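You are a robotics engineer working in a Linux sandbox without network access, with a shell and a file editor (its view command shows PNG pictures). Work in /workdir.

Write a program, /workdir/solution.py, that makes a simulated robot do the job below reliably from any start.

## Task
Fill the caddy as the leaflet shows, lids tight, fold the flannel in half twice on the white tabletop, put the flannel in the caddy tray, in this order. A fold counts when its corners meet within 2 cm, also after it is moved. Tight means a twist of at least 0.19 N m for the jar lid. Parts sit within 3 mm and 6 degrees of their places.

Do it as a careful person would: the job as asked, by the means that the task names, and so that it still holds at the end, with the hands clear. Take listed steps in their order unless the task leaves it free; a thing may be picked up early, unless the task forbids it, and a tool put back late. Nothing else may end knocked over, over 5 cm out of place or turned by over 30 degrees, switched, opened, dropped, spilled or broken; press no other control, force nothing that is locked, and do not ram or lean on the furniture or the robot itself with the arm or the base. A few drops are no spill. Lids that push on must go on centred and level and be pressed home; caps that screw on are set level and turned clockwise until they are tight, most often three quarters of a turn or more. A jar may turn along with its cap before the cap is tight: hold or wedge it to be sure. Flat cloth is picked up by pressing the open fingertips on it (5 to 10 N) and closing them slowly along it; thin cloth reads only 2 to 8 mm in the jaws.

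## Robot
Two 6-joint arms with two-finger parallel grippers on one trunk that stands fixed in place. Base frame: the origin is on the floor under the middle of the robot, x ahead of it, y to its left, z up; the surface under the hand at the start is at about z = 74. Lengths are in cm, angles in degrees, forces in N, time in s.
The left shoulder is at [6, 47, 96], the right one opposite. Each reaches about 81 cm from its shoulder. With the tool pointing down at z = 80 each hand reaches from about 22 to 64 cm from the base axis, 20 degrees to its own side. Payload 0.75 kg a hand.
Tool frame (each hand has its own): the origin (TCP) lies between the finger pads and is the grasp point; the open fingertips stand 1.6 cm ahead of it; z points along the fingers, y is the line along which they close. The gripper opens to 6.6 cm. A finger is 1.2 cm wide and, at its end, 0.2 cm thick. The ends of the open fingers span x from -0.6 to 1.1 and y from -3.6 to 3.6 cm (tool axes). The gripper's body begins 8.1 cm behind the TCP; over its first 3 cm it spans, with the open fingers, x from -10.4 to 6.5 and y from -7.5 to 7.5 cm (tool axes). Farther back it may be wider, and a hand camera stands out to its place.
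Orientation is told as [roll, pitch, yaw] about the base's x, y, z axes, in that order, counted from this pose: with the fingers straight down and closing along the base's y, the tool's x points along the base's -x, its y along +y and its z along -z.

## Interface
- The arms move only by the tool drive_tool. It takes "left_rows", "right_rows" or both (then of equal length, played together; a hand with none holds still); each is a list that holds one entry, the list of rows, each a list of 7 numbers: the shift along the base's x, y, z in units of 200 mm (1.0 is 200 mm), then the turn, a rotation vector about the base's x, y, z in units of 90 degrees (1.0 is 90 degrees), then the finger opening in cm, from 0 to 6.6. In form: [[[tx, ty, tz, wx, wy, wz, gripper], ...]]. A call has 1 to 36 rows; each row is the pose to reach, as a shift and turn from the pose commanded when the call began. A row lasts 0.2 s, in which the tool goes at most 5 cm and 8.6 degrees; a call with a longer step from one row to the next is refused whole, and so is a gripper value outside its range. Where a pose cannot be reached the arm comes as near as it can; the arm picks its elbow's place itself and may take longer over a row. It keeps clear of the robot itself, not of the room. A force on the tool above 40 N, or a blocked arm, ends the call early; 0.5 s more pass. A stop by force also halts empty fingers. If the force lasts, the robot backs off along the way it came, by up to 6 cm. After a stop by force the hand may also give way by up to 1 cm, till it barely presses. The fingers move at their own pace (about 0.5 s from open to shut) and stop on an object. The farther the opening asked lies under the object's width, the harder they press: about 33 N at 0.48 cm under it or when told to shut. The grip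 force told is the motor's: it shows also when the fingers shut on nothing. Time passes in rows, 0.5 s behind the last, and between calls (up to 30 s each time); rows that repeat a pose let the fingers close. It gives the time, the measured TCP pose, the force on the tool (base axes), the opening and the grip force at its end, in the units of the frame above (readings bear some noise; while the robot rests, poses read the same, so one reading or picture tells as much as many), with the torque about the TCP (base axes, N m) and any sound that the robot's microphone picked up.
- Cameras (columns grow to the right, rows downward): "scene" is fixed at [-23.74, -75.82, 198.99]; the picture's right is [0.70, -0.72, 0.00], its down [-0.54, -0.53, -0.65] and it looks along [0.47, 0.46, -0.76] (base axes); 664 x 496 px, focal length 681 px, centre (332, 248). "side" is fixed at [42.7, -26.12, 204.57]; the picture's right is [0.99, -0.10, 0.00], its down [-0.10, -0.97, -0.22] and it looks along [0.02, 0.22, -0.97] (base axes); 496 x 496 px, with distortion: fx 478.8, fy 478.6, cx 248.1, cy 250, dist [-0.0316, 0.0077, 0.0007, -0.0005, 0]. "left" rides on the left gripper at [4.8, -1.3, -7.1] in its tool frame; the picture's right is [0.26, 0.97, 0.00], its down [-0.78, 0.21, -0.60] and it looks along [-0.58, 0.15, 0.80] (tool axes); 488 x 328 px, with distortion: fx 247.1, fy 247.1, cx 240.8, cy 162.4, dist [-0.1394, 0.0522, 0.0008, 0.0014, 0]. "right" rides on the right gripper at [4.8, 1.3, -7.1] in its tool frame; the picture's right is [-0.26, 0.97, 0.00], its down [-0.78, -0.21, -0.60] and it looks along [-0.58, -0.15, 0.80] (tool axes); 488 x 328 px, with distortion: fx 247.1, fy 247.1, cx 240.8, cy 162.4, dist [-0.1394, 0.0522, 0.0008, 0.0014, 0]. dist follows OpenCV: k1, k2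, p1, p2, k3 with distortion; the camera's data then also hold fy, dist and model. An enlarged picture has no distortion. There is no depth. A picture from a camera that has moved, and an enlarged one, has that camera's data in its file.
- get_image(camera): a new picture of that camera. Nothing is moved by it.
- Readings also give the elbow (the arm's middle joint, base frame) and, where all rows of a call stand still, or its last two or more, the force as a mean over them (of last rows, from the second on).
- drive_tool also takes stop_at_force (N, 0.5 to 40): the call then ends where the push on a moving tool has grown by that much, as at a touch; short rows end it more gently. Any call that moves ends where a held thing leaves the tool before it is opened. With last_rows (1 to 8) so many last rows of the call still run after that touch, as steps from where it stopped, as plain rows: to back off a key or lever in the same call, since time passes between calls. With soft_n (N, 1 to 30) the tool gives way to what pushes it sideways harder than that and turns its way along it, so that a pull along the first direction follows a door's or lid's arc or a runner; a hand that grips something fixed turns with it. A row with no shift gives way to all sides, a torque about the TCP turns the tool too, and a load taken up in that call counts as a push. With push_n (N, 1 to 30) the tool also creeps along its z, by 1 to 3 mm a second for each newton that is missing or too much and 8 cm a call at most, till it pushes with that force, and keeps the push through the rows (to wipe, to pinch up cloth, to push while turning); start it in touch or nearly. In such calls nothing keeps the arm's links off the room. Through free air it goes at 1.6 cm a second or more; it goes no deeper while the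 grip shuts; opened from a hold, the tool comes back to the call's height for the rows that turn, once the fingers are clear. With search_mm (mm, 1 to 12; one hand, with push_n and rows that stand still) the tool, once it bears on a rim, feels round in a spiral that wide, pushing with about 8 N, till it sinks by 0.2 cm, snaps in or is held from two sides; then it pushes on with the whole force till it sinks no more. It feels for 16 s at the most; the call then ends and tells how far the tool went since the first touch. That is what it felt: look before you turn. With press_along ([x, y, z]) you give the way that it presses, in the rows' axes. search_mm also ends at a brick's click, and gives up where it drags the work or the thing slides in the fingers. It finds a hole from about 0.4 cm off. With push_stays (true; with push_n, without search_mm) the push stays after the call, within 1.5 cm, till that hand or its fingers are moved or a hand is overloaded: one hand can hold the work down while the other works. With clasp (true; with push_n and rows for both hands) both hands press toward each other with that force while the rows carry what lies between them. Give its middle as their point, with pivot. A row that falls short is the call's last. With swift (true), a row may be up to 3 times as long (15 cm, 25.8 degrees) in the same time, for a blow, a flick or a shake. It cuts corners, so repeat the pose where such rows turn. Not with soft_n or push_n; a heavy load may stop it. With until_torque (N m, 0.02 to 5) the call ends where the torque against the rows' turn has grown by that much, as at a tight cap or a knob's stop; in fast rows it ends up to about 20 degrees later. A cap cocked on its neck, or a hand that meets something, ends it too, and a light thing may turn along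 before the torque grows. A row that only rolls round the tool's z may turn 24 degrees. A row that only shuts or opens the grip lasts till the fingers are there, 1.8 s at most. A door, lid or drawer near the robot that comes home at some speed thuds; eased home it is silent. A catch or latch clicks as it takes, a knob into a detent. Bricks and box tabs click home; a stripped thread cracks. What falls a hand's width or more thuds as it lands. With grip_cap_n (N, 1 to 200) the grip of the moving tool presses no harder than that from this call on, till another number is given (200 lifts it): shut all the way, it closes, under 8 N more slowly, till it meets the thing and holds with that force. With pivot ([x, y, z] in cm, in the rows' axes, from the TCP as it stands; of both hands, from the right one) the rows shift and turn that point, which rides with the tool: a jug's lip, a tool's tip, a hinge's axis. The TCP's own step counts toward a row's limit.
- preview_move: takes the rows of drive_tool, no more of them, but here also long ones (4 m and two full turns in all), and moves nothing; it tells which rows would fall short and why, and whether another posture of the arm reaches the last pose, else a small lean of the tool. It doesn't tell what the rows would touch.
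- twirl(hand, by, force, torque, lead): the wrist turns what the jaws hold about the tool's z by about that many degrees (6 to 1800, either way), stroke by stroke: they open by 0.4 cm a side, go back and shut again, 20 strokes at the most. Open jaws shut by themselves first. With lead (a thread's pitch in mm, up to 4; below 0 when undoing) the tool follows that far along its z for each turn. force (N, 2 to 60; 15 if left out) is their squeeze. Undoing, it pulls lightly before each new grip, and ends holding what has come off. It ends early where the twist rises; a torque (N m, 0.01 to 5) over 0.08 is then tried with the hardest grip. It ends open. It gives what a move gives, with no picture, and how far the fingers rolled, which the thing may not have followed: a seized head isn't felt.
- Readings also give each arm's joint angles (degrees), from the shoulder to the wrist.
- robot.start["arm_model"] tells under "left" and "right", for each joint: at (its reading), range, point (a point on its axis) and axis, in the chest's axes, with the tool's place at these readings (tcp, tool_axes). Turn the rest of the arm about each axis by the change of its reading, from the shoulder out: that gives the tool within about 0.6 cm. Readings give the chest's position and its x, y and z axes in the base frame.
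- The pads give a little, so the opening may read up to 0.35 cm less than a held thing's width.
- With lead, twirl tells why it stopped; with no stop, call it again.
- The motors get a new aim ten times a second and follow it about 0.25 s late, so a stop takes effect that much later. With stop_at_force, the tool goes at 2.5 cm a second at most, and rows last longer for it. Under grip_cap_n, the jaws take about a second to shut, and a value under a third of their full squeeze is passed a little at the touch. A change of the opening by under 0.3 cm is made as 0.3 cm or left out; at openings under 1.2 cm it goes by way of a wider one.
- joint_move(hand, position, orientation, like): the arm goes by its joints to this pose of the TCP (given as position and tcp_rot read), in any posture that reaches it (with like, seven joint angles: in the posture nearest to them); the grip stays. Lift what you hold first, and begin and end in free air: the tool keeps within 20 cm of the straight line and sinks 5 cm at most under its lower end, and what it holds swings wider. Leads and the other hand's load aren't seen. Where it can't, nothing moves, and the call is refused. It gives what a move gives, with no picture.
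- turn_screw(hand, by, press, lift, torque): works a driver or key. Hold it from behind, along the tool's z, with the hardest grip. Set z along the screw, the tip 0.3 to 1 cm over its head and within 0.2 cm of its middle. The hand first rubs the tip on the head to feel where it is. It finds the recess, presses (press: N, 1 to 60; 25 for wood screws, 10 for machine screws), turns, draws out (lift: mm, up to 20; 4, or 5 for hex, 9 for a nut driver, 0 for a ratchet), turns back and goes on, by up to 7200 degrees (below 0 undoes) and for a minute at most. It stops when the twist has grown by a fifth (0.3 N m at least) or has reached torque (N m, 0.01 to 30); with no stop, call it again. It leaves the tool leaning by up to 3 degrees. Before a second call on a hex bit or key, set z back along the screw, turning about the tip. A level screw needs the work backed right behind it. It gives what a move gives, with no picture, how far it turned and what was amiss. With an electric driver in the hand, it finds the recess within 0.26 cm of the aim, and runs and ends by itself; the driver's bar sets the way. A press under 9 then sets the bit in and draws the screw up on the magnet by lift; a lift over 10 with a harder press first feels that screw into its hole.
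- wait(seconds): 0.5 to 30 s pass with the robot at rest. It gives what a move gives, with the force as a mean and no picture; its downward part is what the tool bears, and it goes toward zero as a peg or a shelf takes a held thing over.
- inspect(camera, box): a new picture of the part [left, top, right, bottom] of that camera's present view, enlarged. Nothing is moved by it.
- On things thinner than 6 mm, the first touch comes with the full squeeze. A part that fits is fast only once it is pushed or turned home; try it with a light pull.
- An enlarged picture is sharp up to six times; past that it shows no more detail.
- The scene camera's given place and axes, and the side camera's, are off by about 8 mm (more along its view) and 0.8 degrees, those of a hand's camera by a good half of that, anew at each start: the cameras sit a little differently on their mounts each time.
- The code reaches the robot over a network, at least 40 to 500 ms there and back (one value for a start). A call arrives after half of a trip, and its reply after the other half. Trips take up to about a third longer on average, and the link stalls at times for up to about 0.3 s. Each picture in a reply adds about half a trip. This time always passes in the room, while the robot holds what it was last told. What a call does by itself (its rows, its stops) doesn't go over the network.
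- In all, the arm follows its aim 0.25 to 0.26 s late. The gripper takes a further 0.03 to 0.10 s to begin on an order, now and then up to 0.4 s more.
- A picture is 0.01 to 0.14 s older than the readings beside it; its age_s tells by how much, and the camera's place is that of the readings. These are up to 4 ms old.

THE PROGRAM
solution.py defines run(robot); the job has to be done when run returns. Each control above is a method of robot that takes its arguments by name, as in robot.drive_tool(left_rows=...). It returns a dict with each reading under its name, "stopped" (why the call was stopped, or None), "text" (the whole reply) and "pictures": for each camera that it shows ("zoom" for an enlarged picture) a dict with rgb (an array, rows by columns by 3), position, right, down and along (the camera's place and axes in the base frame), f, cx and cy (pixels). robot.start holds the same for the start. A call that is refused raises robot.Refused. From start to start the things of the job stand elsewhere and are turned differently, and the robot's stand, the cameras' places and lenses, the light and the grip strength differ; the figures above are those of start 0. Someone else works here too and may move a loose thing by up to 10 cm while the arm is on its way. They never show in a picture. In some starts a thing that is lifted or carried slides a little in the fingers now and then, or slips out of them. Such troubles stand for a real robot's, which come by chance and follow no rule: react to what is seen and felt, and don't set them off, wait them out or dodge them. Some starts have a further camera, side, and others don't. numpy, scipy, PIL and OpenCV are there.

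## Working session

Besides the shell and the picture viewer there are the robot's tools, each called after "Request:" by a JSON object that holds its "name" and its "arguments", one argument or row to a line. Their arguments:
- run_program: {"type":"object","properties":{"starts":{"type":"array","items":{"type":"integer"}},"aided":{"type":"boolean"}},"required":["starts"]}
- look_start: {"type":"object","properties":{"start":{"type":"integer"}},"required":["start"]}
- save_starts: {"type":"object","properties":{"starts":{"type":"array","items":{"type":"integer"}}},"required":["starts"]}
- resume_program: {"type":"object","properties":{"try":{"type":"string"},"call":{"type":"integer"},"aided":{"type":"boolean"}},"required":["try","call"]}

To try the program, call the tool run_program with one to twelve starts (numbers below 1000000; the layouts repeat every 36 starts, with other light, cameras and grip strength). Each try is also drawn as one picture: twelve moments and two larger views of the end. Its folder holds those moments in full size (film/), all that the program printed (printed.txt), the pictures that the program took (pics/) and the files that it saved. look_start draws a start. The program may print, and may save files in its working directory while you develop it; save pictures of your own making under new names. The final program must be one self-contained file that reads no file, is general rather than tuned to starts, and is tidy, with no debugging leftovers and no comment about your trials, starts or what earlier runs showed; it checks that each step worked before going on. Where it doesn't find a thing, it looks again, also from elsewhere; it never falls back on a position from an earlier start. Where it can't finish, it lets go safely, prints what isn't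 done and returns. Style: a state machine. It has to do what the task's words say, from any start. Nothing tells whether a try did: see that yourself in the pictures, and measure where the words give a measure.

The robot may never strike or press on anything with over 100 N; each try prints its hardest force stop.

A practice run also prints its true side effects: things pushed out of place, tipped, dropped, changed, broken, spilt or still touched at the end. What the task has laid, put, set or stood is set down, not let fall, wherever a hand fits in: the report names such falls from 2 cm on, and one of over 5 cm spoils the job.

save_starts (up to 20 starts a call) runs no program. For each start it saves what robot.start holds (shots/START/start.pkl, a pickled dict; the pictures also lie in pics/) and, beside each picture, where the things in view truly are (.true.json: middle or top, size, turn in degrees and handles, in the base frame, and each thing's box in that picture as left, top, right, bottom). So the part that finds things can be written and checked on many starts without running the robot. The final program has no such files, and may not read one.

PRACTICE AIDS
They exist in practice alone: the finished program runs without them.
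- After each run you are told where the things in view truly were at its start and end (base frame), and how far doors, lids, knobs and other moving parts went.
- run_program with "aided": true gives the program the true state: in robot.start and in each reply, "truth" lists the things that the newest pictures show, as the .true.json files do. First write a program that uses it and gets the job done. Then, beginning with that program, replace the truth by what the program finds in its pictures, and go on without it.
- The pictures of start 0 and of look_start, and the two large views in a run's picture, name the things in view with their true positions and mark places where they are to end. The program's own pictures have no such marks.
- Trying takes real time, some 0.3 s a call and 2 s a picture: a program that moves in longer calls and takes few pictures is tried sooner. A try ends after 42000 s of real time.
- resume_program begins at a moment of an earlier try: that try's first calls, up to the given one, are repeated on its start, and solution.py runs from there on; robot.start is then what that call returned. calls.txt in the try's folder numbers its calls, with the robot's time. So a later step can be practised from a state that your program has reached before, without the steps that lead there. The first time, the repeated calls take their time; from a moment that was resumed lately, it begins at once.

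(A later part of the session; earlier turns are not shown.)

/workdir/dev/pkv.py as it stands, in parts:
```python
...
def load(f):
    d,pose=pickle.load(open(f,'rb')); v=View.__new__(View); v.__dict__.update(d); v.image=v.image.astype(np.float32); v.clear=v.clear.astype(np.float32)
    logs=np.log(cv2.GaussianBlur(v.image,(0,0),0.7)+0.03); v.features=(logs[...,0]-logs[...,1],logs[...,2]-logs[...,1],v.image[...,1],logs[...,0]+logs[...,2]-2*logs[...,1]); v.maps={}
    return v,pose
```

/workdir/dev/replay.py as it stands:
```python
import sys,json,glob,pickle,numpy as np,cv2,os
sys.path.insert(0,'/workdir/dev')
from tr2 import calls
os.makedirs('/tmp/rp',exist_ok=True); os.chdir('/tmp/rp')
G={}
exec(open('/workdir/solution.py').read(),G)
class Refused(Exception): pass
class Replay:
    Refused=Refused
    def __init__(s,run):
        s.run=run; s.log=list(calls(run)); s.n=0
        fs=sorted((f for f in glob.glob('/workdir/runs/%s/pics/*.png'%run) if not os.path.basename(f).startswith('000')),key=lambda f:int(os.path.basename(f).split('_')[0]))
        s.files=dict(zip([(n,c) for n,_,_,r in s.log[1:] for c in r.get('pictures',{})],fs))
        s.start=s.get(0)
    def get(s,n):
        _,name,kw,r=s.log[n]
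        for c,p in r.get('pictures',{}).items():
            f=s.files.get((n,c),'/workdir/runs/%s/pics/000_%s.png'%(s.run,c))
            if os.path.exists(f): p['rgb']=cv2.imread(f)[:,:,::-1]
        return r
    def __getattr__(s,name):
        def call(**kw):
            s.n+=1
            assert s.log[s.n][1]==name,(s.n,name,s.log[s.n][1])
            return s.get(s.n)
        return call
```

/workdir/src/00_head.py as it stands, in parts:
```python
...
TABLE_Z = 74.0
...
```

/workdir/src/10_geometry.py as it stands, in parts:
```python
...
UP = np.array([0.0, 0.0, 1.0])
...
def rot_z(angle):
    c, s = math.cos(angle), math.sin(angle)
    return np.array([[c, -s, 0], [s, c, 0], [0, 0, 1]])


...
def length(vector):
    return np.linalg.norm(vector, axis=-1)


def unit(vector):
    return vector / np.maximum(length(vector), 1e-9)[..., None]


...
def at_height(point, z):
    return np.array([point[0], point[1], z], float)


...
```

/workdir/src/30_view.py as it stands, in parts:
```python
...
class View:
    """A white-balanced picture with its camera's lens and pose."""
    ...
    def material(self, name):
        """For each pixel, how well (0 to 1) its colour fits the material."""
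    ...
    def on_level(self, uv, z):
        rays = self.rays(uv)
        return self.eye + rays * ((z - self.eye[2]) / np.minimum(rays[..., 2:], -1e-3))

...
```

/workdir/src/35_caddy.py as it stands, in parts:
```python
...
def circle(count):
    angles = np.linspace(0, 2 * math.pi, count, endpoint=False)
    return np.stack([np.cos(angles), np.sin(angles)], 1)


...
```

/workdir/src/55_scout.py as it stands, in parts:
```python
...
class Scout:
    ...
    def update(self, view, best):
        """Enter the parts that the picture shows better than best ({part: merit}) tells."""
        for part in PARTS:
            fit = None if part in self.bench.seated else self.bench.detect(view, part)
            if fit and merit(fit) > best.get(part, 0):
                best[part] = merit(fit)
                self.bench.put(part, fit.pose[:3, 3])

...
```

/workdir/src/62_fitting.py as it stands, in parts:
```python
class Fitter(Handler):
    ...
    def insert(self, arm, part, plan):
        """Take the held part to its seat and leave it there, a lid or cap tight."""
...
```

```bash
cd /workdir && cat src/30_view.py src/70_outline.py
```

```text
# ---------------------------------------------------------------- pictures

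# Ranges of log(red/green), log(blue/green), brightness and the two logs' sum, with the tabletop as white.
ANY = (-9.0, 9.0)
MATERIALS = {
    "walnut": ((0.14, 0.65), (-0.60, -0.04), (0.08, 0.58)),
    "light": ((-0.15, 0.17), (-0.35, 0.15), (0.26, 9.0)),
    "felt": ((-0.15, 0.13), (-0.35, 0.15), ANY),
    "table": ((-0.14, 0.14), (-0.18, 0.16), (0.36, 9.0)),
    "white": ((-0.12, 0.12), (-0.12, 0.14), (0.50, 9.0)),
    "grey": ((-0.14, 0.14), (-0.16, 0.16), (0.18, 0.95)),
    "shade": ((-0.14, 0.14), (-0.16, 0.16), (0.20, 9.0)),
    "black": ((-0.30, 0.25), (-0.30, 0.35), (-9.0, 0.27)),
    "slate": ((-0.25, 0.13), (-0.12, 0.28), (-9.0, 0.40)),
    "teal": ((-9.0, -0.13), (-0.22, 0.30), ANY),
    "deep teal": ((-9.0, -0.40), (-0.22, 0.30), ANY),
    "blue": ((-9.0, 0.06), (0.12, 9.0), ANY),
    "deep blue": ((-9.0, -0.18), (0.38, 9.0), ANY),
    "red": ((0.55, 9.0), (-0.30, 0.25), ANY),
    "yellow": ((-0.05, 0.42), (-9.0, -0.27), (0.33, 9.0)),
    "deep yellow": ((-0.05, 0.55), (-9.0, -0.80), (0.25, 9.0)),
    "beech": ((0.09, 0.40), (-0.78, -0.16), (0.10, 9.0), (-9.0, 0.0)),
    "lit beech": ((0.10, 0.40), (-0.78, -0.24), (0.42, 9.0)),
    "purple": ((0.14, 0.80), (0.22, 1.10), ANY),
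}


def given_pose(picture):
    u, _, v = np.linalg.svd(np.stack([picture["right"], picture["down"], picture["along"]], 1))
    return frame(u @ v, picture["position"])


def sample(image, uv):
    """Bilinear lookup at pixel coordinates of any shape; zero outside the picture."""
    flat = np.asarray(uv, np.float32).reshape(-1, 2)
    grid = np.resize(flat, (len(flat) // 1024 + 1, 1024, 2)) if len(flat) else np.zeros((1, 1, 2), np.float32)
    values = cv2.remap(image, grid[..., 0], grid[..., 1], cv2.INTER_LINEAR)
    return values.reshape(-1, *image.shape[2:])[:len(flat)].reshape(uv.shape[:-1] + image.shape[2:])


def white_of(rgb):
    """The colour of the tabletop: the common colour among the bright, unclipped pixels."""
    pixels = cv2.GaussianBlur(rgb.astype(np.float32), (0, 0), 1.5)[::3, ::3].reshape(-1, 3)
    pixels = pixels[(pixels.max(1) < 245) & (pixels.min(1) > 10)]
    pixels = pixels[pixels.min(1) >= np.percentile(pixels.min(1), 88)]
    blueness = pixels[:, 2] / pixels[:, 0]
    return np.median((pixels / pixels[:, 1:2])[blueness >= np.percentile(blueness, 40)], axis=0)


def white_level(image):
    """How bright the tabletop is in a picture, or would be in one that the flannel fills."""
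    red, green, blue = image[::3, ::3].reshape(-1, 3).T
    purple = (blue > 1.25 * green) & (red > 1.15 * green)
    by_flannel = np.percentile(green[purple], 80) / 0.48 if purple.mean() > 0.4 else 0.0
    return float(max(np.percentile(green, 92), by_flannel, 100.0))


class View:
    """A white-balanced picture with its camera's lens and pose."""

    def __init__(self, picture, pose, white):
        self.pose = pose
        self.focal = np.array([picture["f"], picture.get("fy", picture["f"])])
        self.centre = np.array([picture["cx"], picture["cy"]]) - 0.5
        self.dist = np.array(picture.get("dist", np.zeros(5)), float)
        image = cv2.GaussianBlur(picture["rgb"].astype(np.float32), (0, 0), 0.7) / white.astype(np.float32)
        self.image = image / white_level(image)
        self.size = np.array(image.shape[1::-1])
        logs = np.log(cv2.GaussianBlur(self.image, (0, 0), 0.7) + 0.03)
        redness, blueness = logs[..., 0] - logs[..., 1], logs[..., 2] - logs[..., 1]
        self.features = (redness, blueness, self.image[..., 1], redness + blueness)
        self.clear = np.ones(image.shape[:2], np.float32)
        self.maps = {}

    @property
    def eye(self):
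        return self.pose[:3, 3]

    def material(self, name):
        """For each pixel, how well (0 to 1) its colour fits the material."""
        if name not in self.maps:
            fit = np.ones_like(self.clear)
            for feature, (low, high) in zip(self.features, MATERIALS[name]):
                fit *= np.clip(np.minimum(feature - low, high - feature) / 0.08 + 0.5, 0, 1)
            if name == "shade":
                fit *= np.clip(self.dimness() / 0.1 - 1.0, 0, 1)
            self.maps[name] = fit
        return self.maps[name]

    def dimness(self):
        """By what share each pixel is darker than the tabletop around it."""
        span = int(np.clip(7.0 * self.focal[0] / max(self.eye[2] - TABLE_Z, 5.0), 15, 250))
        green = self.image[..., 1]
        return 1 - green / (cv2.morphologyEx(green, cv2.MORPH_CLOSE, np.ones((span, span), np.uint8)) + 1e-3)

    def image_of(self, local):
        """Pixel coordinates of points given in the camera's own frame."""
        flat = local[..., :2] / np.maximum(local[..., 2:], 0.3)
        if self.dist.any():
            k1, k2, p1, p2, _ = self.dist
            x, y = flat[..., 0], flat[..., 1]
            r2 = np.minimum(x * x + y * y, 2.5)
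            radial = 1 + r2 * (k1 + r2 * k2)
            flat = np.stack([x * radial + 2 * p1 * x * y + p2 * (r2 + 2 * x * x),
                             y * radial + p1 * (r2 + 2 * y * y) + 2 * p2 * x * y], -1)
        return flat * self.focal + self.centre

    def project(self, points):
        return self.image_of(carry(inverse(self.pose), points))

    def rays(self, uv):
        """Unit directions, in the base frame, through pixels."""
        flat = ((np.asarray(uv, float) - self.centre) / self.focal).reshape(-1, 1, 2)
        if self.dist.any() and len(flat):
            flat = cv2.undistortPoints(flat, np.eye(3), self.dist)
        flat = flat.reshape(*np.shape(uv)[:-1], 2)
        return unit(np.concatenate([flat, np.ones_like(flat[..., :1])], -1) @ self.pose[:3, :3].T)

    def on_level(self, uv, z):
        rays = self.rays(uv)
        return self.eye + rays * ((z - self.eye[2]) / np.minimum(rays[..., 2:], -1e-3))

    def hide(self, points, margin=2):
        """Rule out the pixels covered by the convex hull of the points."""
        local = carry(inverse(self.pose), points)
        local = local[local[:, 2] > 0.5]
        if len(local) > 2:
            corners = local[cv2.convexHull((local[:, :2] / local[:, 2:]).astype(np.float32), returnPoints=False)[:, 0]]
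            border = np.linspace(corners, np.roll(corners, -1, axis=0), 8, axis=1).reshape(-1, 3)
            outline = np.round(np.clip(self.image_of(border), -3000, 3000)).astype(np.int32)
            cv2.fillPoly(self.clear, [outline], 0)
            cv2.polylines(self.clear, [outline], True, 0, 2 * margin)


# Points on a model's edges, the way each edge runs and faces, and the materials on its two sides.
Edges = namedtuple("Edges", "points along outward inner outer")
Matches = namedtuple("Matches", "view points targets normals expected")


def edge_pixels(view, pose, edges):
    """Where the edges lie in the picture, and their normals there."""
    uv, ahead, aside = (view.project(carry(pose, edges.points + step))
                        for step in (0, 0.02 * edges.along, 0.02 * edges.outward))
    normals = unit(ahead - uv)[:, ::-1] * [1, -1]
    return uv, normals * np.sign(((aside - uv) * normals).sum(1, keepdims=True))


def side_fit(view, names, others, uv):
    """How well the pixels fit each edge's material; for a background, how badly the other side's."""
    fit = np.ones(uv.shape[:-1], np.float32)
    for name, other in set(zip(names, others)):
        rows = (names == name) & (others == other)
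        if name:
            fit[rows] = sample(view.material(name), uv[rows])
        elif other not in ("white", "grey"):
            fit[rows] = 1 - sample(view.material(other), uv[rows])
    return fit * sample(view.clear, uv)


def match_edges(view, pose, edges, reach):
    """Search across each edge, up to reach pixels, for the change between its two materials."""
    uv, normals = edge_pixels(view, pose, edges)
    offsets = np.arange(-reach - 3, reach + 3.1, 0.5)
    line = uv[:, None] + offsets[:, None] * normals[:, None]
    colours = sample(view.image, line)
    change = length(colours[:, 8:-4] - colours[:, 4:-8])
    fit = (side_fit(view, edges.inner, edges.outer, line[:, :-12])
           * side_fit(view, edges.outer, edges.inner, line[:, 12:]))
    brighter = 1 * (edges.inner == "white") - 1 * (edges.outer == "white")
    fit *= (colours[:, 4:-8, 1] - colours[:, 8:-4, 1]) * brighter[:, None] >= 0
    offsets = offsets[6:-6]
    peaks = np.zeros(change.shape, bool)
    peaks[:, 1:-1] = (change[:, 1:-1] >= change[:, :-2]) & (change[:, 1:-1] > change[:, 2:])
    strength = change * fit * peaks
    score = (np.minimum(strength, 0.15) + 0.1 * strength) * np.exp(-0.5 * (offsets / reach) ** 2)
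    rows, best = np.arange(len(uv)), np.clip(score.argmax(1), 1, len(offsets) - 2)
    a, b, c = (change[rows, best + k] for k in (-1, 0, 1))
    found = offsets[best] + 0.5 * np.clip(0.5 * (a - c) / np.minimum(a - 2 * b + c, -1e-6), -1, 1)
    visible = sample(view.clear, line[:, len(line[0]) // 2 + np.array([-6, 6])]).min(1) > 0.9
    good = (strength[rows, best] > 0.035) & visible
    return Matches(view, edges.points[good], (uv + found[:, None] * normals)[good], normals[good],
                   int(visible.sum()))


def misses(matches, pose):
    """Distances, in pixels, from the model's edges to those found."""
    return ((matches.view.project(carry(pose, matches.points)) - matches.targets) * matches.normals).sum(1)


def best_shift(view, pose, edges, reach):
    """The shift in pixels, up to reach, at which the edges fit the picture best."""
    uv, normals = edge_pixels(view, pose, edges)
    steps = np.linspace(-reach, reach, 31)
    shifts = np.stack(np.meshgrid(steps, steps), -1).reshape(-1, 2)
    gap = max(3.0, reach / 10)
    inner = side_fit(view, edges.inner, edges.outer, (uv - gap * normals)[:, None] + shifts)
    outer = side_fit(view, edges.outer, edges.inner, (uv + gap * normals)[:, None] + shifts)
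    step = length(np.subtract(*(sample(view.image, (uv + side * gap * normals)[:, None] + shifts) for side in (-1, 1))))
    return shifts[(inner * outer * np.minimum(step, 0.25)).sum(0).argmax()]


Fit = namedtuple("Fit", "pose values spread information support count")


def fit_model(views, edges_of, pose_of, spread, reaches=(8, 5, 3, 2), values=None):
    """Fit a model's edges to pictures.

    pose_of(values) is the model's pose; each value is zero give or take its
    spread. support is the share of the edges in sight that were found in place.
    """
    spread = np.asarray(spread, float)
    values = np.zeros(len(spread)) if values is None else np.array(values, float)
    for reach in reaches:
        pose = pose_of(values)
        found = [match_edges(view, pose, edges_of(view, pose), reach) for view in views]
        width = max(0.6, reach / 4)
        for _ in range(4):
            miss, *moved = (np.concatenate([misses(m, pose_of(values + step)) for m in found])
                            for step in np.vstack([0 * spread, 1e-3 * np.eye(len(spread))]))
            slopes = (np.array(moved) - miss).T / 1e-3
            weights = 1 / (1 + (miss / width) ** 2) / (1.0 + width) ** 2
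            information = slopes.T @ (slopes * weights[:, None])
            total = information + np.diag(spread ** -2.0)
            values = values - np.linalg.solve(total, slopes.T @ (weights * miss) + values / spread ** 2)
    count = int((np.abs(miss) < 1.2).sum())
    return Fit(pose_of(values), values, np.sqrt(np.diag(np.linalg.inv(total))), information,
               count / max(1, sum(m.expected for m in found)), count)
# ---------------------------------------------------------------- the flannel's outline

SHEET = 29.7
NEAR, RIGHT, FAR, LEFT = range(4)


class Outline:
    """The flannel seen from above: its near left, near right, far right and far left corner.

    Once it is folded, the side that counts as near is the one with the last fold.
    """

    def __init__(self, corners):
        self.corners = corners
        self.middle = at_height(corners.mean(0), TABLE_Z)
        self.forward = unit(corners[2] + corners[3] - corners[0] - corners[1])
        self.pose = frame(rot_z(heading(self.forward)), self.middle)
        self.sides = length(corners - np.roll(corners, -1, axis=0))
        self.depth, self.width = self.sides[[RIGHT, LEFT]].mean(), self.sides[[NEAR, FAR]].mean()

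    @staticmethod
    def placed(x, y, yaw, depth, width):
        corners = [(a * depth / 2, b * width / 2, 0.2) for a, b in ((-1, 1), (-1, -1), (1, -1), (1, 1))]
        return Outline(carry(table_pose(x, y, yaw), corners))

    @property
    def folds(self):
        return int(self.depth < 0.72 * SHEET) + int(self.width < 0.72 * SHEET)

    @property
    def even(self):
        """Whether the sides are as long as they are when the corners of each fold meet."""
        return self.folds == 0 or all(-2.8 < side - SHEET / 2 < 2.0 for side in np.sort(self.sides)[:2 * self.folds])

    @property
    def border(self):
        return np.linspace(self.corners, np.roll(self.corners, -1, axis=0), 12).reshape(-1, 3)

    def inward(self, side):
        return np.cross(UP, unit(self.corners[(side + 1) % 4] - self.corners[side]))

    def spot(self, side, inset):
        """The point that far inward of a side's middle."""
        middle = (self.corners[side] + self.corners[(side + 1) % 4]) / 2
        return at_height(middle, TABLE_Z) + inset * self.inward(side)

    def lies_as(self, other, shift=1.5, turning=4.0):
        return length(self.middle - other.middle) < shift and angle_between(self.forward, other.forward) < turning


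def cloth_border(view, z):
    """Points on the flannel's border, as far as the picture shows it, taken to lie at height z."""
    mask = ((view.material("purple") > 0.5) & (view.clear > 0)).astype(np.uint8)
    mask = cv2.morphologyEx(mask, cv2.MORPH_OPEN, np.ones((3, 3), np.uint8))
    contours = cv2.findContours(mask, cv2.RETR_EXTERNAL, cv2.CHAIN_APPROX_NONE)[0]
    contours = [c[:, 0].astype(float) for c in contours if cv2.contourArea(c) > 0.002 * mask.size]
    if not contours:
        return np.zeros((0, 3))
    uv = np.vstack(contours)
    normals = np.vstack([unit(np.roll(c, -4, axis=0) - np.roll(c, 4, axis=0))[:, ::-1] * [-1, 1] for c in contours])
    offsets = np.arange(-5.0, 5.1, 0.5)
    line = uv[:, None] + offsets[:, None] * normals[:, None]
    tint = sample(view.image[..., 2] - view.image[..., 1], line)
    inside, outside = tint[:, :3].mean(1), tint[:, -3:].mean(1)
    share = np.clip((tint - outside[:, None]) / np.maximum(inside - outside, 1e-3)[:, None], 0, 1)
    uv = uv + (0.5 * share.sum(1) - 5.25)[:, None] * normals
    good = (sample(view.clear, line).min(1) > 0.99) & (inside - outside > 0.05)
    points = view.on_level(uv[good], z)
    return points[(length(points - view.eye) < 2.6 * (view.eye[2] - z)) & (points[:, 0] < 74.0)]


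def box_around(points, forward):
    """The smallest rectangle around the points: near left, near right, far right and far left corner."""
    box = cv2.boxPoints(cv2.minAreaRect(points[:, :2].astype(np.float32))).astype(float)
    box = np.column_stack([box, np.full(4, points[0, 2])])
    turns = [wrap(heading(corner - box.mean(0)) - heading(forward)) for corner in box]
    box = box[np.argsort(turns)]
    return min((np.roll(box, k, axis=0) for k in range(4)), key=lambda c: -unit(c[2] + c[3] - c[0] - c[1]) @ forward)


def fit_sides(corners, points, reaches=(2.0, 0.8, 0.4)):
    """Move each side of a quadrilateral onto the points near it.

    Returns the new corners and, for each side, the share of its length that is seen in place.
    """
    for reach in reaches:
        lines, seen = [], []
        for a, b in zip(corners, np.roll(corners, -1, axis=0)):
            out = np.cross(unit(b - a), UP)
            part, off = (points - a) @ (b - a) / length(b - a) ** 2, (points - a) @ out
            near = (np.abs(part - 0.5) < 0.47) & (np.abs(off) < reach)
            terms, ends = np.column_stack([1 - part, part])[near], np.zeros(2)
            for _ in range(4):
                weighted = terms.T / (1 + ((off[near] - terms @ ends) / (reach / 3)) ** 2)
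                ends = np.linalg.solve(weighted @ terms + [[0.21, -0.2], [-0.2, 0.21]], weighted @ off[near])
            lines.append(np.cross([*(a + ends[0] * out)[:2], 1.0], [*(b + ends[1] * out)[:2], 1.0]))
            seen.append(len(set((part[near] * 16).astype(int))) / 16)
        meets = np.cross(np.roll(lines, 1, axis=0), lines)
        corners = np.column_stack([meets[:, :2] / meets[:, 2:], corners[:, 2]])
    return corners, np.array(seen)
```

```bash
cd /workdir && cat src/77_stowing.py src/90_job.py; cat dev/tq31.py
```

```text
# ---------------------------------------------------------------- putting the flannel into the tray

class Stower(Folder):
    """Takes the packet by its second fold, and carries it hanging into the tray."""

    DEPTH = 5.2
    SAWING = ((-1.0, -4.0), (0.4, -3.5), (3.2, 3.5), (DEPTH, 0.0))

    def scoop_way(self, packet):
        """The hand's heading and its fingertip's way; that runs to and fro, or the fold would cling and roll up."""
        return packet.inward(NEAR), np.array([packet.spot(NEAR, depth) + aside * packet.inward(LEFT)
                                              for depth, aside in self.SAWING])

    @staticmethod
    def holding_place(packet):
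        """How and where the left hand holds the packet down while the right one gets under it."""
        way, across = packet.inward(NEAR), packet.inward(LEFT)
        return (hand_rotation(heading(across), math.radians(30), heading(across - 0.6 * way)),
                packet.spot(LEFT, 2.4) + 3.0 * way + 0.4 * UP)

    def packet_place(self, packet):
        """Where the packet is to lie for the right hand to get under it; it is left where it is if that will do."""
        def demands(option):
            way, points = self.scoop_way(option)
            return ({self.rig.left: [resting_at(*self.holding_place(option))],
                     self.rig.right: [spatula_at(way, point, Arm.OPEN, 54) for point in points]}, option.border)

        options = [Outline.placed(x, y, yaw, HALF_SHEET, HALF_SHEET)
                   for y in self.LINES + 2 for x, yaw in ((47, 5), (49, 15), (48, 25))]
        return self.first_fit([packet] + options, demands, "take up the flannel")

    def slide_packet(self, packet, goal):
        self.drag(packet, goal, {self.rig.left: (-1, 0, -45, 12)}, Arm.OPEN)

    def clamp_fold(self, packet):
        """Get the right hand's finger under the fold, and close until all four layers are held."""
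        rig, (left, right) = self.rig, self.rig.arms
        way, across = packet.inward(NEAR), packet.inward(LEFT)
        self.come_over({left: shifted(resting_at(*self.holding_place(packet)), 14 * UP + way - 4 * across),
                        right: spatula_at(way, packet.spot(NEAR, 1.0) + 14 * UP, 5.0, 24)}, 5.0)
        packet = self.look_down(right, packet, (NEAR, LEFT))
        way, points = self.scoop_way(packet)
        rig.move(right, spatula_at(way, points[0] + 8 * UP, Arm.OPEN, 48), grip=Arm.OPEN)
        hold, _ = self.land({left: self.holding_place(packet)}, 4.0, 3.0)
        self.slip_under(right, way, points, Arm.OPEN, 54, 1.5)
        self.rise(hold, 5.0)
        self.scout.park(left)
        spy_stow(self, 'scoop', packet)  #dbg
        self.flatten_grip(right, way, 4)
        self.check_layers(4, right)
        return packet

    def take_up(self, packet):
        """Take the packet by its fold and lift it till it hangs; returns how far it hangs below the fingertips."""
        arm, packet = self.rig.right, self.clamp_fold(packet)
        way, hang = packet.inward(NEAR), packet.depth - self.DEPTH + 0.6
        tip, rotation = arm.tip, hand_rotation(heading(way) + math.pi / 2, math.radians(10), heading(way))
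        options = [fingertips_at(rotation, at_height(tip, TABLE_Z + hang + 7) - 7 * way - aside * ASIDE)
                   for aside in range(3, 24, 3)]
        high = self.first_fit(options, lambda pose: ({arm: [pose]}, []), "lift the flannel")
        self.rig.move(arm, shifted(arm.pose, 3 * UP - 1.5 * way), high, pace=1.5)
        spy_stow(self, 'hang', hang)  #dbg
        self.check_layers(4, arm)
        return hang

    def tray_track(self, hang):
        """The way along which the packet is drawn into the tray, and the hand's poses.

        They begin off to the packet's open side, so that its loose edges trail and do not fold under.
        """
        arm, caddy = self.rig.right, self.eyes.caddy
        tray = carry(caddy, [*TRAY_MIDDLE, CADDY_FLOOR + 0.2])

        def track(option):
            way, quarter, lean, outward = option
            rotation = (turn(np.cross(toward(arm.bearing(tray)), UP) * math.radians(outward))
                        @ hand_rotation(heading(way) + quarter * math.pi / 2))
            knots = [(hang + 5, hang + 2.5, lean or 5 * quarter), (hang + 3, hang, lean or 5 * quarter),
                     (hang - 2, hang - 3.5, lean or 10), (3, 4, 10), (1, 0.8, 10), (0, 0.8, 10)]
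            poses = lay_track(rotation, tray + (hang - 8.5) * way - 0.4 * rotation[:, 0], way, knots, (3, 6, 6, 4, 1))
            return [shifted(pose, 0.5 * max(9 - k, 0) * at_height(rotation[:, 0], 0)) for k, pose in enumerate(poses)]

        def effort(option):
            roll = abs(arm.joints_for(track(option)[-1])[5] - arm.q[5])
            return option[2] / 10 + option[3] / 6 + roll / 3 + 2 * abs(option[0] @ caddy[:3, 1]) + 2.5 * option[1]

        options = itertools.product((caddy[:3, 0], -caddy[:3, 0], -caddy[:3, 1]), (1, -1), (0, 10, 22), (0, 8, 16, 24))
        option = self.first_fit(sorted(options, key=effort), lambda option: (
            {arm: track(option)[::-3] + [track(option)[0], shifted(track(option)[-1], 2.1 * option[0] + 0.6 * UP)]}, []),
            "lay the flannel into the tray", self.MARGINS[1:])
        dbg('TRAY', option[0] @ caddy[:3, :2], option[1:])  #dbg
        return option[0], track(option)

    def uncurl(self, arm, pose):
        """Tip the hand and back; the hanging packet, which curls toward its underside, springs flat."""
        for angle in np.radians([-30, -22, -14]):
            tipped = fingertips_at(pose[:3, :3] @ rot_x(angle), carry(pose, TIP))
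            if self.fits({arm: [tipped]}, [], *self.MARGINS[1]):
                self.rig.move(arm, tipped, pose, pace=1.5)
                dbg('UNCURL', math.degrees(angle))  #dbg
                return

    def look_past_cloth(self):
        view = self.eyes.look("right")
        view.clear[cv2.dilate((view.material("purple") > 0.5).astype(np.uint8), np.ones((9, 9), np.uint8)) > 0] = 0
        return view

    def stow(self, packet):
        """Carry the packet into the tray, wherever the caddy now stands. Returns where it should lie."""
        arm = self.rig.right
        self.scout.find_caddy(self.look_past_cloth, 60)
        hang = self.take_up(packet)
        lifted = arm.pose
        try:
            self.scout.hover(arm, *(self.eyes.caddy[:2, 3] - (0, 7)), 32.0)
            if not self.scout.caddy_unmoved(self.look_past_cloth()):
                self.scout.find_caddy(self.look_past_cloth, 35, 7.0)
            way, track = self.tray_track(hang)
        except Trouble:
            self.scout.travel(arm, lifted, Scout.TRAVEL_Z + hang, pace=2.5)
            raise
        self.scout.travel(arm, shifted(track[0], 3 * UP), Scout.TRAVEL_Z + hang, pace=2.5)
        self.uncurl(arm, shifted(track[0], 3 * UP))
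        self.check_layers(4, arm)
        self.lay({arm: track}, way)
        spy_stow(self, 'tray', way)  #dbg
        x, y, _ = carry(self.eyes.caddy, [*TRAY_MIDDLE, 0.0])
        return Outline.placed(x, y, math.degrees(heading(-way)), HALF_SHEET, HALF_SHEET)

    def tuck_in(self, packet):
        """Slide a packet that lies partly on the tray's rim to the tray's middle. Returns where it should lie."""
        caddy = self.eyes.caddy
        yaw = heading(packet.forward)
        yaw -= wrap(4 * (yaw - heading(caddy[:3, 0]))) / 4
        goal = Outline.placed(*carry(caddy, [*TRAY_MIDDLE, 0.0])[:2], math.degrees(yaw), HALF_SHEET, HALF_SHEET)
        lead = 3.0 * unit(carry(inverse(packet.pose), goal.middle))
        self.drag(packet, goal, {self.rig.right: (*lead[:2], math.degrees(heading(lead)) % 180 - 90, 0)}, Arm.OPEN)
        return goal
# ---------------------------------------------------------------- the job

class Job:
    """The state machine: each state does one step, checks it and returns the next state."""

    TRIES = 6
    DRAGS = 4

    def __init__(self, robot):
        self.robot = robot
        self.rig = Rig(robot)
        self.eyes = Eyes(self.rig)
        self.bench = Bench(self.eyes)
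        self.scout = Scout(self.rig, self.eyes, self.bench)
        self.fitter = Fitter(self.rig, self.eyes, self.bench, self.scout)
        self.folder = Stower(self.rig, self.eyes, self.bench, self.scout)
        self.flannel = Outline.placed(47.0, 7.0, 0.0, SHEET, SHEET)
        self.folds = 0
        self.drags = 0
        self.calibrated = False
        self.to_do = list(PARTS)
        self.lifted = set()
        self.troubles = 0

    def run(self):
        state = self.choose
        while state:
            try:
                state = state()
            except (Trouble, self.robot.Refused) as trouble:
                print(f"{state.__name__}: {trouble}")
                report_trouble(self, state, trouble)  #dbg
                self.troubles += 1
                state = self.recover if self.troubles < self.TRIES else self.give_up

    def choose(self):
        if not self.calibrated:
            return self.calibrate
        if not self.to_do:
            return self.view_flannel
        part = self.to_do[0]
        if part in self.bench.seated:
            return self.secure
        if part not in self.bench.loose:
            return self.survey
        in_reach = self.fitter.plan(self.rig.right, part, self.bench.loose[part]).score > 0.7
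        return self.seat if in_reach else self.hand_over

    def calibrate(self):
        self.scout.calibrate()
        self.calibrated, self.troubles = True, 0
        return self.choose

    def survey(self):
        self.scout.survey([part for part in self.to_do if part not in self.bench.loose])
        return self.choose

    def pick(self, arm, part, plan):
        flannel = None if part in self.lifted else self.bench.cloth_under(part)
        self.fitter.grip(arm, part, plan)
        if flannel is not None:
            self.folder.strip_off(arm, flannel)
        self.fitter.lift(arm, part)
        self.lifted.add(part)

    def hand_over(self):
        """The left hand stands the next part where the right one can take it."""
        arm, part = self.rig.left, self.to_do[0]
        self.scout.locate(arm, part)
        spot, plan = self.fitter.staging(part)
        self.pick(arm, part, plan)
        self.fitter.set_down(arm, part, spot, plan)
        return self.seat

    def seat(self):
        arm, part = self.rig.right, self.to_do[0]
        self.scout.locate(arm, part)
        plan = self.fitter.plan(arm, part, self.bench.loose[part])
        if plan.score < -0.3:
            raise Trouble(f"the right hand cannot take the {part.name} to its seat")
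        self.pick(arm, part, plan)
        self.fitter.insert(arm, part, plan)
        return self.secure

    def secure(self):
        """Tighten the part if it is a lid or cap, and see that it sits right."""
        part = self.to_do[0]
        if part is LID:
            self.fitter.tighten_lid()
        elif part is CAP:
            self.fitter.press_cap()
        else:
            self.scout.travel(self.rig.right, shifted(self.fitter.on_top, 2.5 * UP), self.fitter.on_top[2, 3] + 2.0)
        if not self.fitter.is_seated(part):
            raise Trouble(f"the {part.name} does not sit right")
        tell(self.robot, self.eyes, NAME[part])  #dbg
        self.to_do.pop(0)
        self.troubles = 0
        return self.choose

    def view_flannel(self):
        """See how the flannel lies; that tells what is to be done with it next."""
        expected = self.flannel
        stowed = self.in_tray(expected.middle)
        if stowed:
            self.scout.find_caddy(self.folder.look_past_cloth, 45)
        self.flannel = self.folder.find(expected, TABLE_Z + 0.1 + 0.15 * expected.folds + CADDY_FLOOR * stowed)
        if self.flannel.folds < expected.folds:
            raise Trouble("the flannel does not lie as it was laid")
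        if not self.flannel.even:
            raise Trouble("the flannel's corners do not meet")
        if self.flannel.folds > self.folds:
            self.troubles = self.drags = 0
        self.folds = self.flannel.folds
        if self.folds == 2 and self.in_tray(self.flannel.middle):
            return self.finish if self.in_tray(self.flannel.corners) else self.tuck_in
        return (self.fold_once, self.fold_twice, self.stow)[self.folds]

    def in_tray(self, points):
        return bool(np.abs(carry(inverse(self.eyes.caddy), points)[..., :2] - TRAY_MIDDLE).max() < TRAY_HALF + 0.3)

    def in_place(self, goal, drag):
        """Whether the flannel lies at the goal; if not, it is dragged there and has to be viewed again."""
        if goal is self.flannel or self.drags and self.flannel.lies_as(goal, 1.5 * self.drags, 4.0 * self.drags):
            return True
        if self.drags == self.DRAGS:
            raise Trouble("the flannel does not follow the fingers")
        self.drags += 1
        drag(self.flannel, goal)
        self.flannel = goal
        return False

    def fold_once(self):
        if self.in_place(self.folder.sheet_place(), self.folder.spread):
            self.flannel = self.folder.fold_sheet(self.flannel)
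        return self.view_flannel

    def fold_twice(self):
        if self.in_place(self.folder.strip_place(), self.folder.turn_strip):
            self.flannel = self.folder.fold_strip(self.flannel)
        return self.view_flannel

    def stow(self):
        if self.in_place(self.folder.packet_place(self.flannel), self.folder.slide_packet):
            self.flannel = self.folder.stow(self.flannel)
        return self.view_flannel

    def tuck_in(self):
        self.drags += 1
        if self.drags > self.DRAGS:
            raise Trouble("the flannel does not follow the fingers")
        self.flannel = self.folder.tuck_in(self.flannel)
        return self.view_flannel

    def recover(self):
        """Empty the hands and lift them; what was being handled has to be looked for anew."""
        self.empty_hands()
        self.lift_hands()
        if self.to_do:
            self.bench.loose.pop(self.to_do[0], None)
        return self.choose

    def empty_hands(self):
        if self.to_do:
            self.fitter.put_back()
        else:
            self.folder.put_down()

    def lift_hands(self):
        for arm in self.rig.arms:
            if arm.place[2] < Scout.TRAVEL_Z:
                self.rig.set_grip(arm, min(arm.width + 1.0, Arm.OPEN))
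                self.rig.move(arm, shifted(arm.pose, (Scout.TRAVEL_Z - arm.place[2]) * UP), pace=1.5)

    def give_up(self):
        for step in (self.empty_hands, self.lift_hands):
            try:
                step()
            except (Trouble, self.robot.Refused) as trouble:
                print(f"while letting go: {trouble}")
        steps = ["fold the flannel once", "fold it again", "put it in the tray"][self.folds:]
        print("not done: " + ", ".join([f"seat the {part.name}" for part in self.to_do] + steps))

    def finish(self):
        self.lift_hands()
        print("done")


def run(robot):
    Job(robot).run()
import sys,re; sys.path.insert(0,'/workdir/dev')
from tq19 import *
np.set_printoptions(precision=1,suppress=True,linewidth=200)
ims=[]; D=[]
for d in sorted(sum((glob.glob('/workdir/runs/%s_*'%r) for r in sys.argv[1:]),[])):
    run=os.path.basename(d); t=open(d+'/debug.txt').read()
    if 'clamp' not in t: continue
    n0=int(re.findall(r'SEEN (\d+) 1',t[:t.index('clamp')])[-1]); r,J=job_for(run); R=J.rig.right
    P=[n for n,name,kw,_ in r.log if name=='get_image' and kw['camera']=='right' and n0<n<n0+48][:3]
    def Q(n):
        C=np.array([x for x in r.log[n][3]['truth'] if x['name']=='flannel'][0]['own_corners']); return C[np.argsort(C[:,0])[:2]].mean(0)
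    at(r,J,n0); q0=Q(n0); m=re.findall(r'SEEN %d 1 \[([^\]]*)\]'%n0,t)[0]; st=Outline.placed(*map(float,m.split()),14.85,29.7); off=(q0-st.corners[2])*[1,1,0]
    at(r,J,P[0]); v=J.eyes.look('right'); tip=min((carry(R.pose,TIP+[0,s*R.width/2,0]) for s in (-1,1)),key=lambda p:p[2])
    D.append(dict(run=run,v=v,tip=tip,Q=Q(P[0])-off,pose=R.pose))
    im=(np.clip(v.image,0,1)**.8*255*(.6+.4*v.clear[...,None])).astype(np.uint8)[:,:,::-1].copy(); cv2.circle(im,tuple(v.project(Q(P[0])-off).astype(int)),4,(0,0,255),-1); im=im[:260,220:440].copy(); cv2.putText(im,run[-5:],(150,20),0,.6,(0,0,255),2); ims.append(im)
    at(r,J,P[1]); qc=carry(inverse(R.pose),Q(P[1])-off)-TIP
    e=re.search(r'end SPREAD \S+ Q-E (\S+ \S+)',t); se=re.search(r'seen err (\S+ \S+)',t); rp=re.search(r'ramp \S+ Q (\S+ [-0-9.]+)',t)
    D[-1].update(qc=qc,err=se and se[1],QE=e and e[1])
while len(ims)%8: ims.append(ims[0]*0)
cv2.imwrite('/workdir/view/m.png',np.vstack([np.hstack(ims[k:k+8]) for k in range(0,len(ims),8)]))
for d in D: d['v']=vars(d['v'])
pickle.dump(D,open('/tmp/corner.pk','wb'))
```

```bash
cd /workdir && cat dev/mk2.sh dev/tq19.py dev/pkv.py; cat dev/exp88.py | head -150; ls /tmp/corner.pk
```

```text
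#!/bin/bash
cd /workdir; rm -f cache/count; cat src/*.py dev/harness.py dev/calib0.py dev/show.py "$@" > solution.py; python3 -m py_compile solution.py && echo ok
import sys; sys.path.insert(0,'/workdir/dev')
from replay import *
globals().update(G); G['dbg']=lambda *a: print(*[np.round(x,2) if not isinstance(x,(str,list)) else (np.array(x).tolist() if isinstance(x,list) else x) for x in a])
def job_for(run):
    r=Replay(run); J=Job(r); cached_calibration(r,J.rig,J.eyes,J.scout); return r,J
def at(r,J,n):
    k=n
    while 'right_position' not in r.log[k][3]: k-=1
    for a in J.rig.arms: a.read(r.log[k][3])
    r.n=n-1
if __name__=='__main__':
    r,J=job_for('156_start10015'); F=J.fitter; R=J.rig.right
    at(r,J,420); F.held=inverse(R.pose)@frame(None,carry(R.pose,PAD)-4.1*UP); F.held[1,3]=0
    for n in (420,423,425): at(r,J,n); F.check_hold(R,BRUSH,J.eyes.look('right'))
    h=F.held
    for n in (425,436,448):
        at(r,J,n)
        try: F.check_swing(R,BRUSH)
        except Trouble as e: print(e)
    ims=[]
    for n,ang in ((425,0),(436,-3),(436,-6)):
        at(r,J,n); v=J.eyes.look('right'); b=R.pose@h; pv=frame(R.pose[:3,:3],carry(b,5.4*UP)); P=pv@frame(rot_y(math.radians(ang)))@inverse(pv)@b
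        for im in (np.clip(v.image*255,0,255).astype(np.uint8)[:,:,::-1],cv2.cvtColor((255*v.material('beech')*(.5+.5*v.clear)).astype(np.uint8),cv2.COLOR_GRAY2BGR)):
            im=cv2.resize(im[80:200,210:266],None,fx=4,fy=4,interpolation=cv2.INTER_CUBIC)
            for u in v.project(carry(P,BRUSH.edges(v,P).points)): cv2.circle(im,tuple(((u-[210,80]+.5)*4).astype(int)),1,(0,0,255),-1)
            ims.append(im)
    cv2.imwrite('/workdir/view/m.png',np.hstack(ims))
    r,J=job_for('156_start10017'); L=J.rig.left
    for f in sorted(glob.glob('/workdir/runs/155_start10017/pics/*_left.json')):
        if not 80<int(os.path.basename(f)[:3])<106: continue
        p=json.load(open(f)); p['rgb']=cv2.imread(f[:-4]+'png')[:,:,::-1]
        L.q=L.kin.backward(given_pose(p)@inverse(L.given_mount)); v=View(p,L.pose@L.mount,J.eyes.white['left'])
        for fg in finger_points(6.6): v.hide(carry(L.pose,fg))
        t=np.array([38.1,59.6,74.]); fit=fit_standing(v,JAR,t,2.1)
        d=J.bench.detect(v,JAR); print(f[-14:],d and d.pose[:2,3].round(1)); 0 and print('angle',round(angle_between(v.eye-t,UP)),'blobs',[np.round(b[:2]).tolist() for b in colour_blobs(v,JAR)][:8],'true fit',round(fit.support,2),fit.count,fit.pose[:2,3].round(1))
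        if 0 and '093' in f: cv2.imwrite('/workdir/view/m.png',np.hstack([p['rgb'][:,:,::-1],cv2.cvtColor((255*v.material('shade')*v.clear).astype(np.uint8),cv2.COLOR_GRAY2BGR)]))
import sys,glob,pickle,numpy as np,cv2,os
os.makedirs('/tmp/rp',exist_ok=True); os.chdir('/tmp/rp')
G={}; exec(open('/workdir/solution.py').read(),G); globals().update(G)
np.set_printoptions(precision=2,suppress=True,linewidth=220)
def load(f):
    d,pose=pickle.load(open(f,'rb')); v=View.__new__(View); v.__dict__.update(d); v.image=v.image.astype(np.float32); v.clear=v.clear.astype(np.float32)
    logs=np.log(cv2.GaussianBlur(v.image,(0,0),0.7)+0.03); v.features=(logs[...,0]-logs[...,1],logs[...,2]-logs[...,1],v.image[...,1],logs[...,0]+logs[...,2]-2*logs[...,1]); v.maps={}
    return v,pose
def main(robot):
    robot=Logged(robot); job=Job(robot); job.run()
    key='/workdir/cache/c2_'+'_'.join(str(v) for v in robot.start['left_position']+robot.start['right_position'])
    job.scout.park(job.rig.right); job.eyes.look('scene'); tell(robot,job.eyes,*NAME.values())
_cal=Job.calibrate
def _calibrate(self):
    nxt=_cal(self); robot=self.robot
    _pk.dump((self.eyes.errors,self.eyes.caddy),open('/workdir/cache/c2_'+'_'.join(str(v) for v in robot.start['left_position']+robot.start['right_position']),'wb'))
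    return nxt
_calibrate.__name__='calibrate'; Job.calibrate=_calibrate
/tmp/corner.pk
```

```bash
cd /workdir && cat > dev/tq32.py <<'E'
import sys; sys.path.insert(0,'/workdir/dev')
from pkv import *
globals().update(G)
D=pickle.load(open('/tmp/corner.pk','rb')); ims=[]; R=[]
for d in D:
    v=View.__new__(View); v.__dict__.update(d['v']); v.maps={}
    pose=d['pose']; tip=d['tip']
    way=unit(at_height(pose[:3,2],0)); along=rot_z(math.atan(0.1))@way; across=np.cross(along,UP)
    mask=cv2.morphologyEx((v.material('purple')>.5).astype(np.uint8),cv2.MORPH_OPEN,np.ones((3,3),np.uint8))
    uv=np.argwhere(mask)[:,::-1].astype(float)
    P=v.on_level(uv,TABLE_Z+2.3); rel=(P-tip)@np.array([along,across]).T
    ok=length(rel-(-2.5,2.3))<4.5
    s=np.where(ok,rel@[-1,1.],-99); k=s.argmax()
    tr=(d['Q']-tip)@np.array([along,across]).T
    print(d['run'][-5:],'seen',rel[k],'true',tr,round(d['Q'][2]-74,2),'qc',d['qc'],'QE',d['QE'],'err',d['err'], 'eye',(v.eye-tip)@np.array([along,across,UP]).T)
    R.append([*rel[k],*tr,*d['qc']])
    im=(np.clip(v.image,0,1)**.8*255).astype(np.uint8)[:,:,::-1].copy(); cv2.circle(im,tuple(uv[k].astype(int)),4,(0,255,0),-1); im=im[:260,220:440].copy(); cv2.putText(im,d['run'][-5:],(150,20),0,.6,(0,0,255),2); ims.append(im)
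R=np.array(R); print(R.mean(0),R.std(0)); print(np.corrcoef(R.T))
for c in (4,6):
    A=np.column_stack([R[:,:2],np.ones(len(R))]); w=np.linalg.lstsq(A,R[:,c],rcond=None)[0]; print(c,w,(A@w-R[:,c]).std())
while len(ims)%8: ims.append(ims[0]*0)
cv2.imwrite('/workdir/view/m.png',np.vstack([np.hstack(ims[k:k+8]) for k in range(0,len(ims),8)]))
E
python3 dev/tq32.py
```

```text
t7203 seen [-2.   2.3] true [-2.61  1.13] 2.3 qc [ 1.13 -0.06 -3.42] QE 0.0 1.2 err -0.5 0.2 eye [-6.5   4.69  6.55]
t7204 seen [-2.2   2.21] true [-3.07  1.65] 2.45 qc [ 1.91  0.3  -3.53] QE -0.5 0.2 err -0.4 0.5 eye [-6.5   4.26  6.5 ]
t7211 seen [-2.91  1.78] true [-3.11  1.96] 2.1 qc [ 1.86  0.65 -3.39] QE -0.8 0.2 err 0.4 0.5 eye [-6.41  4.54  7.07]
t7212 seen [-3.19  1.81] true [-2.89  1.66] 2.05 qc [ 1.65  0.12 -3.56] QE -1.0 0.1 err -0.1 -0.0 eye [-5.81  4.13  6.64]
t7213 seen [-2.22  2.78] true [-3.22  1.97] 2.3 qc [ 2.2   0.37 -3.68] QE -0.1 0.5 err -0.1 -0.1 eye [-6.74  5.08  7.23]
t7217 seen [-3.19  1.62] true [-3.16  2.14] 2.5 qc [ 2.47  0.15 -3.73] QE 0.9 1.1 err -1.0 -0.1 eye [-6.59  4.79  7.34]
t7224 seen [-3.27  1.16] true [-3.29  1.7 ] 2.45 qc [ 1.94  0.29 -3.73] QE 0.2 0.8 err -0.0 0.8 eye [-5.54  3.95  6.63]
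t7232 seen [-2.39  2.44] true [-2.54  2.05] 2.2 qc [ 2.02 -0.21 -3.49] QE 0.2 0.7 err 0.1 -0.2 eye [-6.05  4.16  6.56]
t7234 seen [-3.08  1.42] true [-2.83  1.31] 2.4 qc [ 1.55 -0.04 -3.63] QE 0.1 0.6 err 0.3 -0.3 eye [-6.06  4.3   7.03]
t7235 seen [-3.12  1.56] true [-2.95  1.85] 2.2 qc [ 1.88  0.23 -3.38] QE -0.7 0.3 err 0.2 0.4 eye [-6.61  3.73  6.85]
10008 seen [-3.17  1.88] true [-3.14  2.06] 2.15 qc [ 2.12  0.25 -3.65] QE -0.7 0.5 err 0.2 -0.2 eye [-6.1   3.66  6.78]
10011 seen [-2.06  2.51] true [-2.74  1.93] 2.4 qc [ 1.86 -0.12 -3.42] QE -0.2 1.3 err -0.4 0.3 eye [-6.73  4.86  7.  ]
10015 seen [-2.39  2.66] true [-2.76  1.44] 2.2 qc [ 1.66  0.1  -3.64] QE -0.5 0.2 err 0.3 0.1 eye [-5.96  4.37  6.27]
10021 seen [-2.13  2.51] true [-3.08  1.81] 2.4 qc [ 2.03  0.32 -3.53] QE -0.4 0.9 err -0.1 -0.0 eye [-7.17  4.65  7.13]
10022 seen [-3.42  2.52] true [-3.03  2.63] 2.2 qc [ 2.48  0.13 -3.73] QE 0.2 0.4 err -0.8 0.2 eye [-6.14  4.05  6.73]
10023 seen [-3.25  1.78] true [-3.07  2.04] 2.25 qc [ 2.15  0.2  -3.48] QE -0.5 0.4 err -0.1 0.1 eye [-6.27  3.97  6.88]
10024 seen [-2.28  2.43] true [-2.92  1.52] 2.4 qc [ 1.57 -0.08 -3.69] QE -0.5 0.3 err 0.3 0.2 eye [-6.51  3.84  6.93]
10025 seen [-1.61  2.12] true [-2.79  0.67] 2.3 qc [ 0.7   0.14 -3.38] QE 0.4 2.2 err -0.6 -0.5 eye [-5.9   4.06  6.36]
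10026 seen [-3.24  2.07] true [-2.83  1.85] 2.0 qc [ 1.64  0.18 -3.66] QE -0.2 0.5 err -0.1 -0.1 eye [-6.02  3.9   6.55]
10027 seen [-2.13  2.27] true [-3.17  1.35] 2.35 qc [ 1.64  0.37 -3.58] QE -0.3 1.2 err 0.3 0.7 eye [-6.96  4.26  7.25]
10029 seen [-2.38  2.71] true [-2.93  1.01] 2.05 qc [ 1.04  0.51 -3.79] QE -0.2 0.9 err 0.0 -0.5 eye [-6.9  4.5  6.2]
10030 seen [-2.69  2.26] true [-2.99  0.93] 2.35 qc [ 1.02 -0.05 -3.97] QE -0.6 0.6 err -0.4 -0.2 eye [-6.73  3.94  6.65]
10031 seen [-3.04  1.41] true [-2.93  1.33] 2.15 qc [ 1.28  0.19 -3.42] QE -0.4 1.1 err -0.5 -0.0 eye [-6.35  4.03  7.  ]
10032 seen [-3.28  3.21] true [-2.58  3.17] 1.25 qc [ 3.18  0.76 -2.36] QE None err None eye [-6.69  4.36  6.76]
[-2.69  2.14 -2.94  1.71  1.79  0.2  -3.54] [0.53 0.49 0.2  0.53 0.53 0.23 0.29]
[[ 1.    0.45  0.22 -0.55 -0.5  -0.21 -0.07]
 [ 0.45  1.    0.4   0.23  0.2   0.16  0.3 ]
 [ 0.22  0.4   1.   -0.01 -0.14 -0.34  0.49]
 [-0.55  0.23 -0.01  1.    0.96  0.34  0.5 ]
 [-0.5   0.2  -0.14  0.96  1.    0.37  0.45]
 [-0.21  0.16 -0.34  0.34  0.37  1.    0.45]
 [-0.07  0.3   0.49  0.5   0.45  0.45  1.  ]]
4 [-0.74  0.56 -1.4 ] 0.3822166003420907
6 [-0.14  0.24 -4.43] 0.2645279153857816
```

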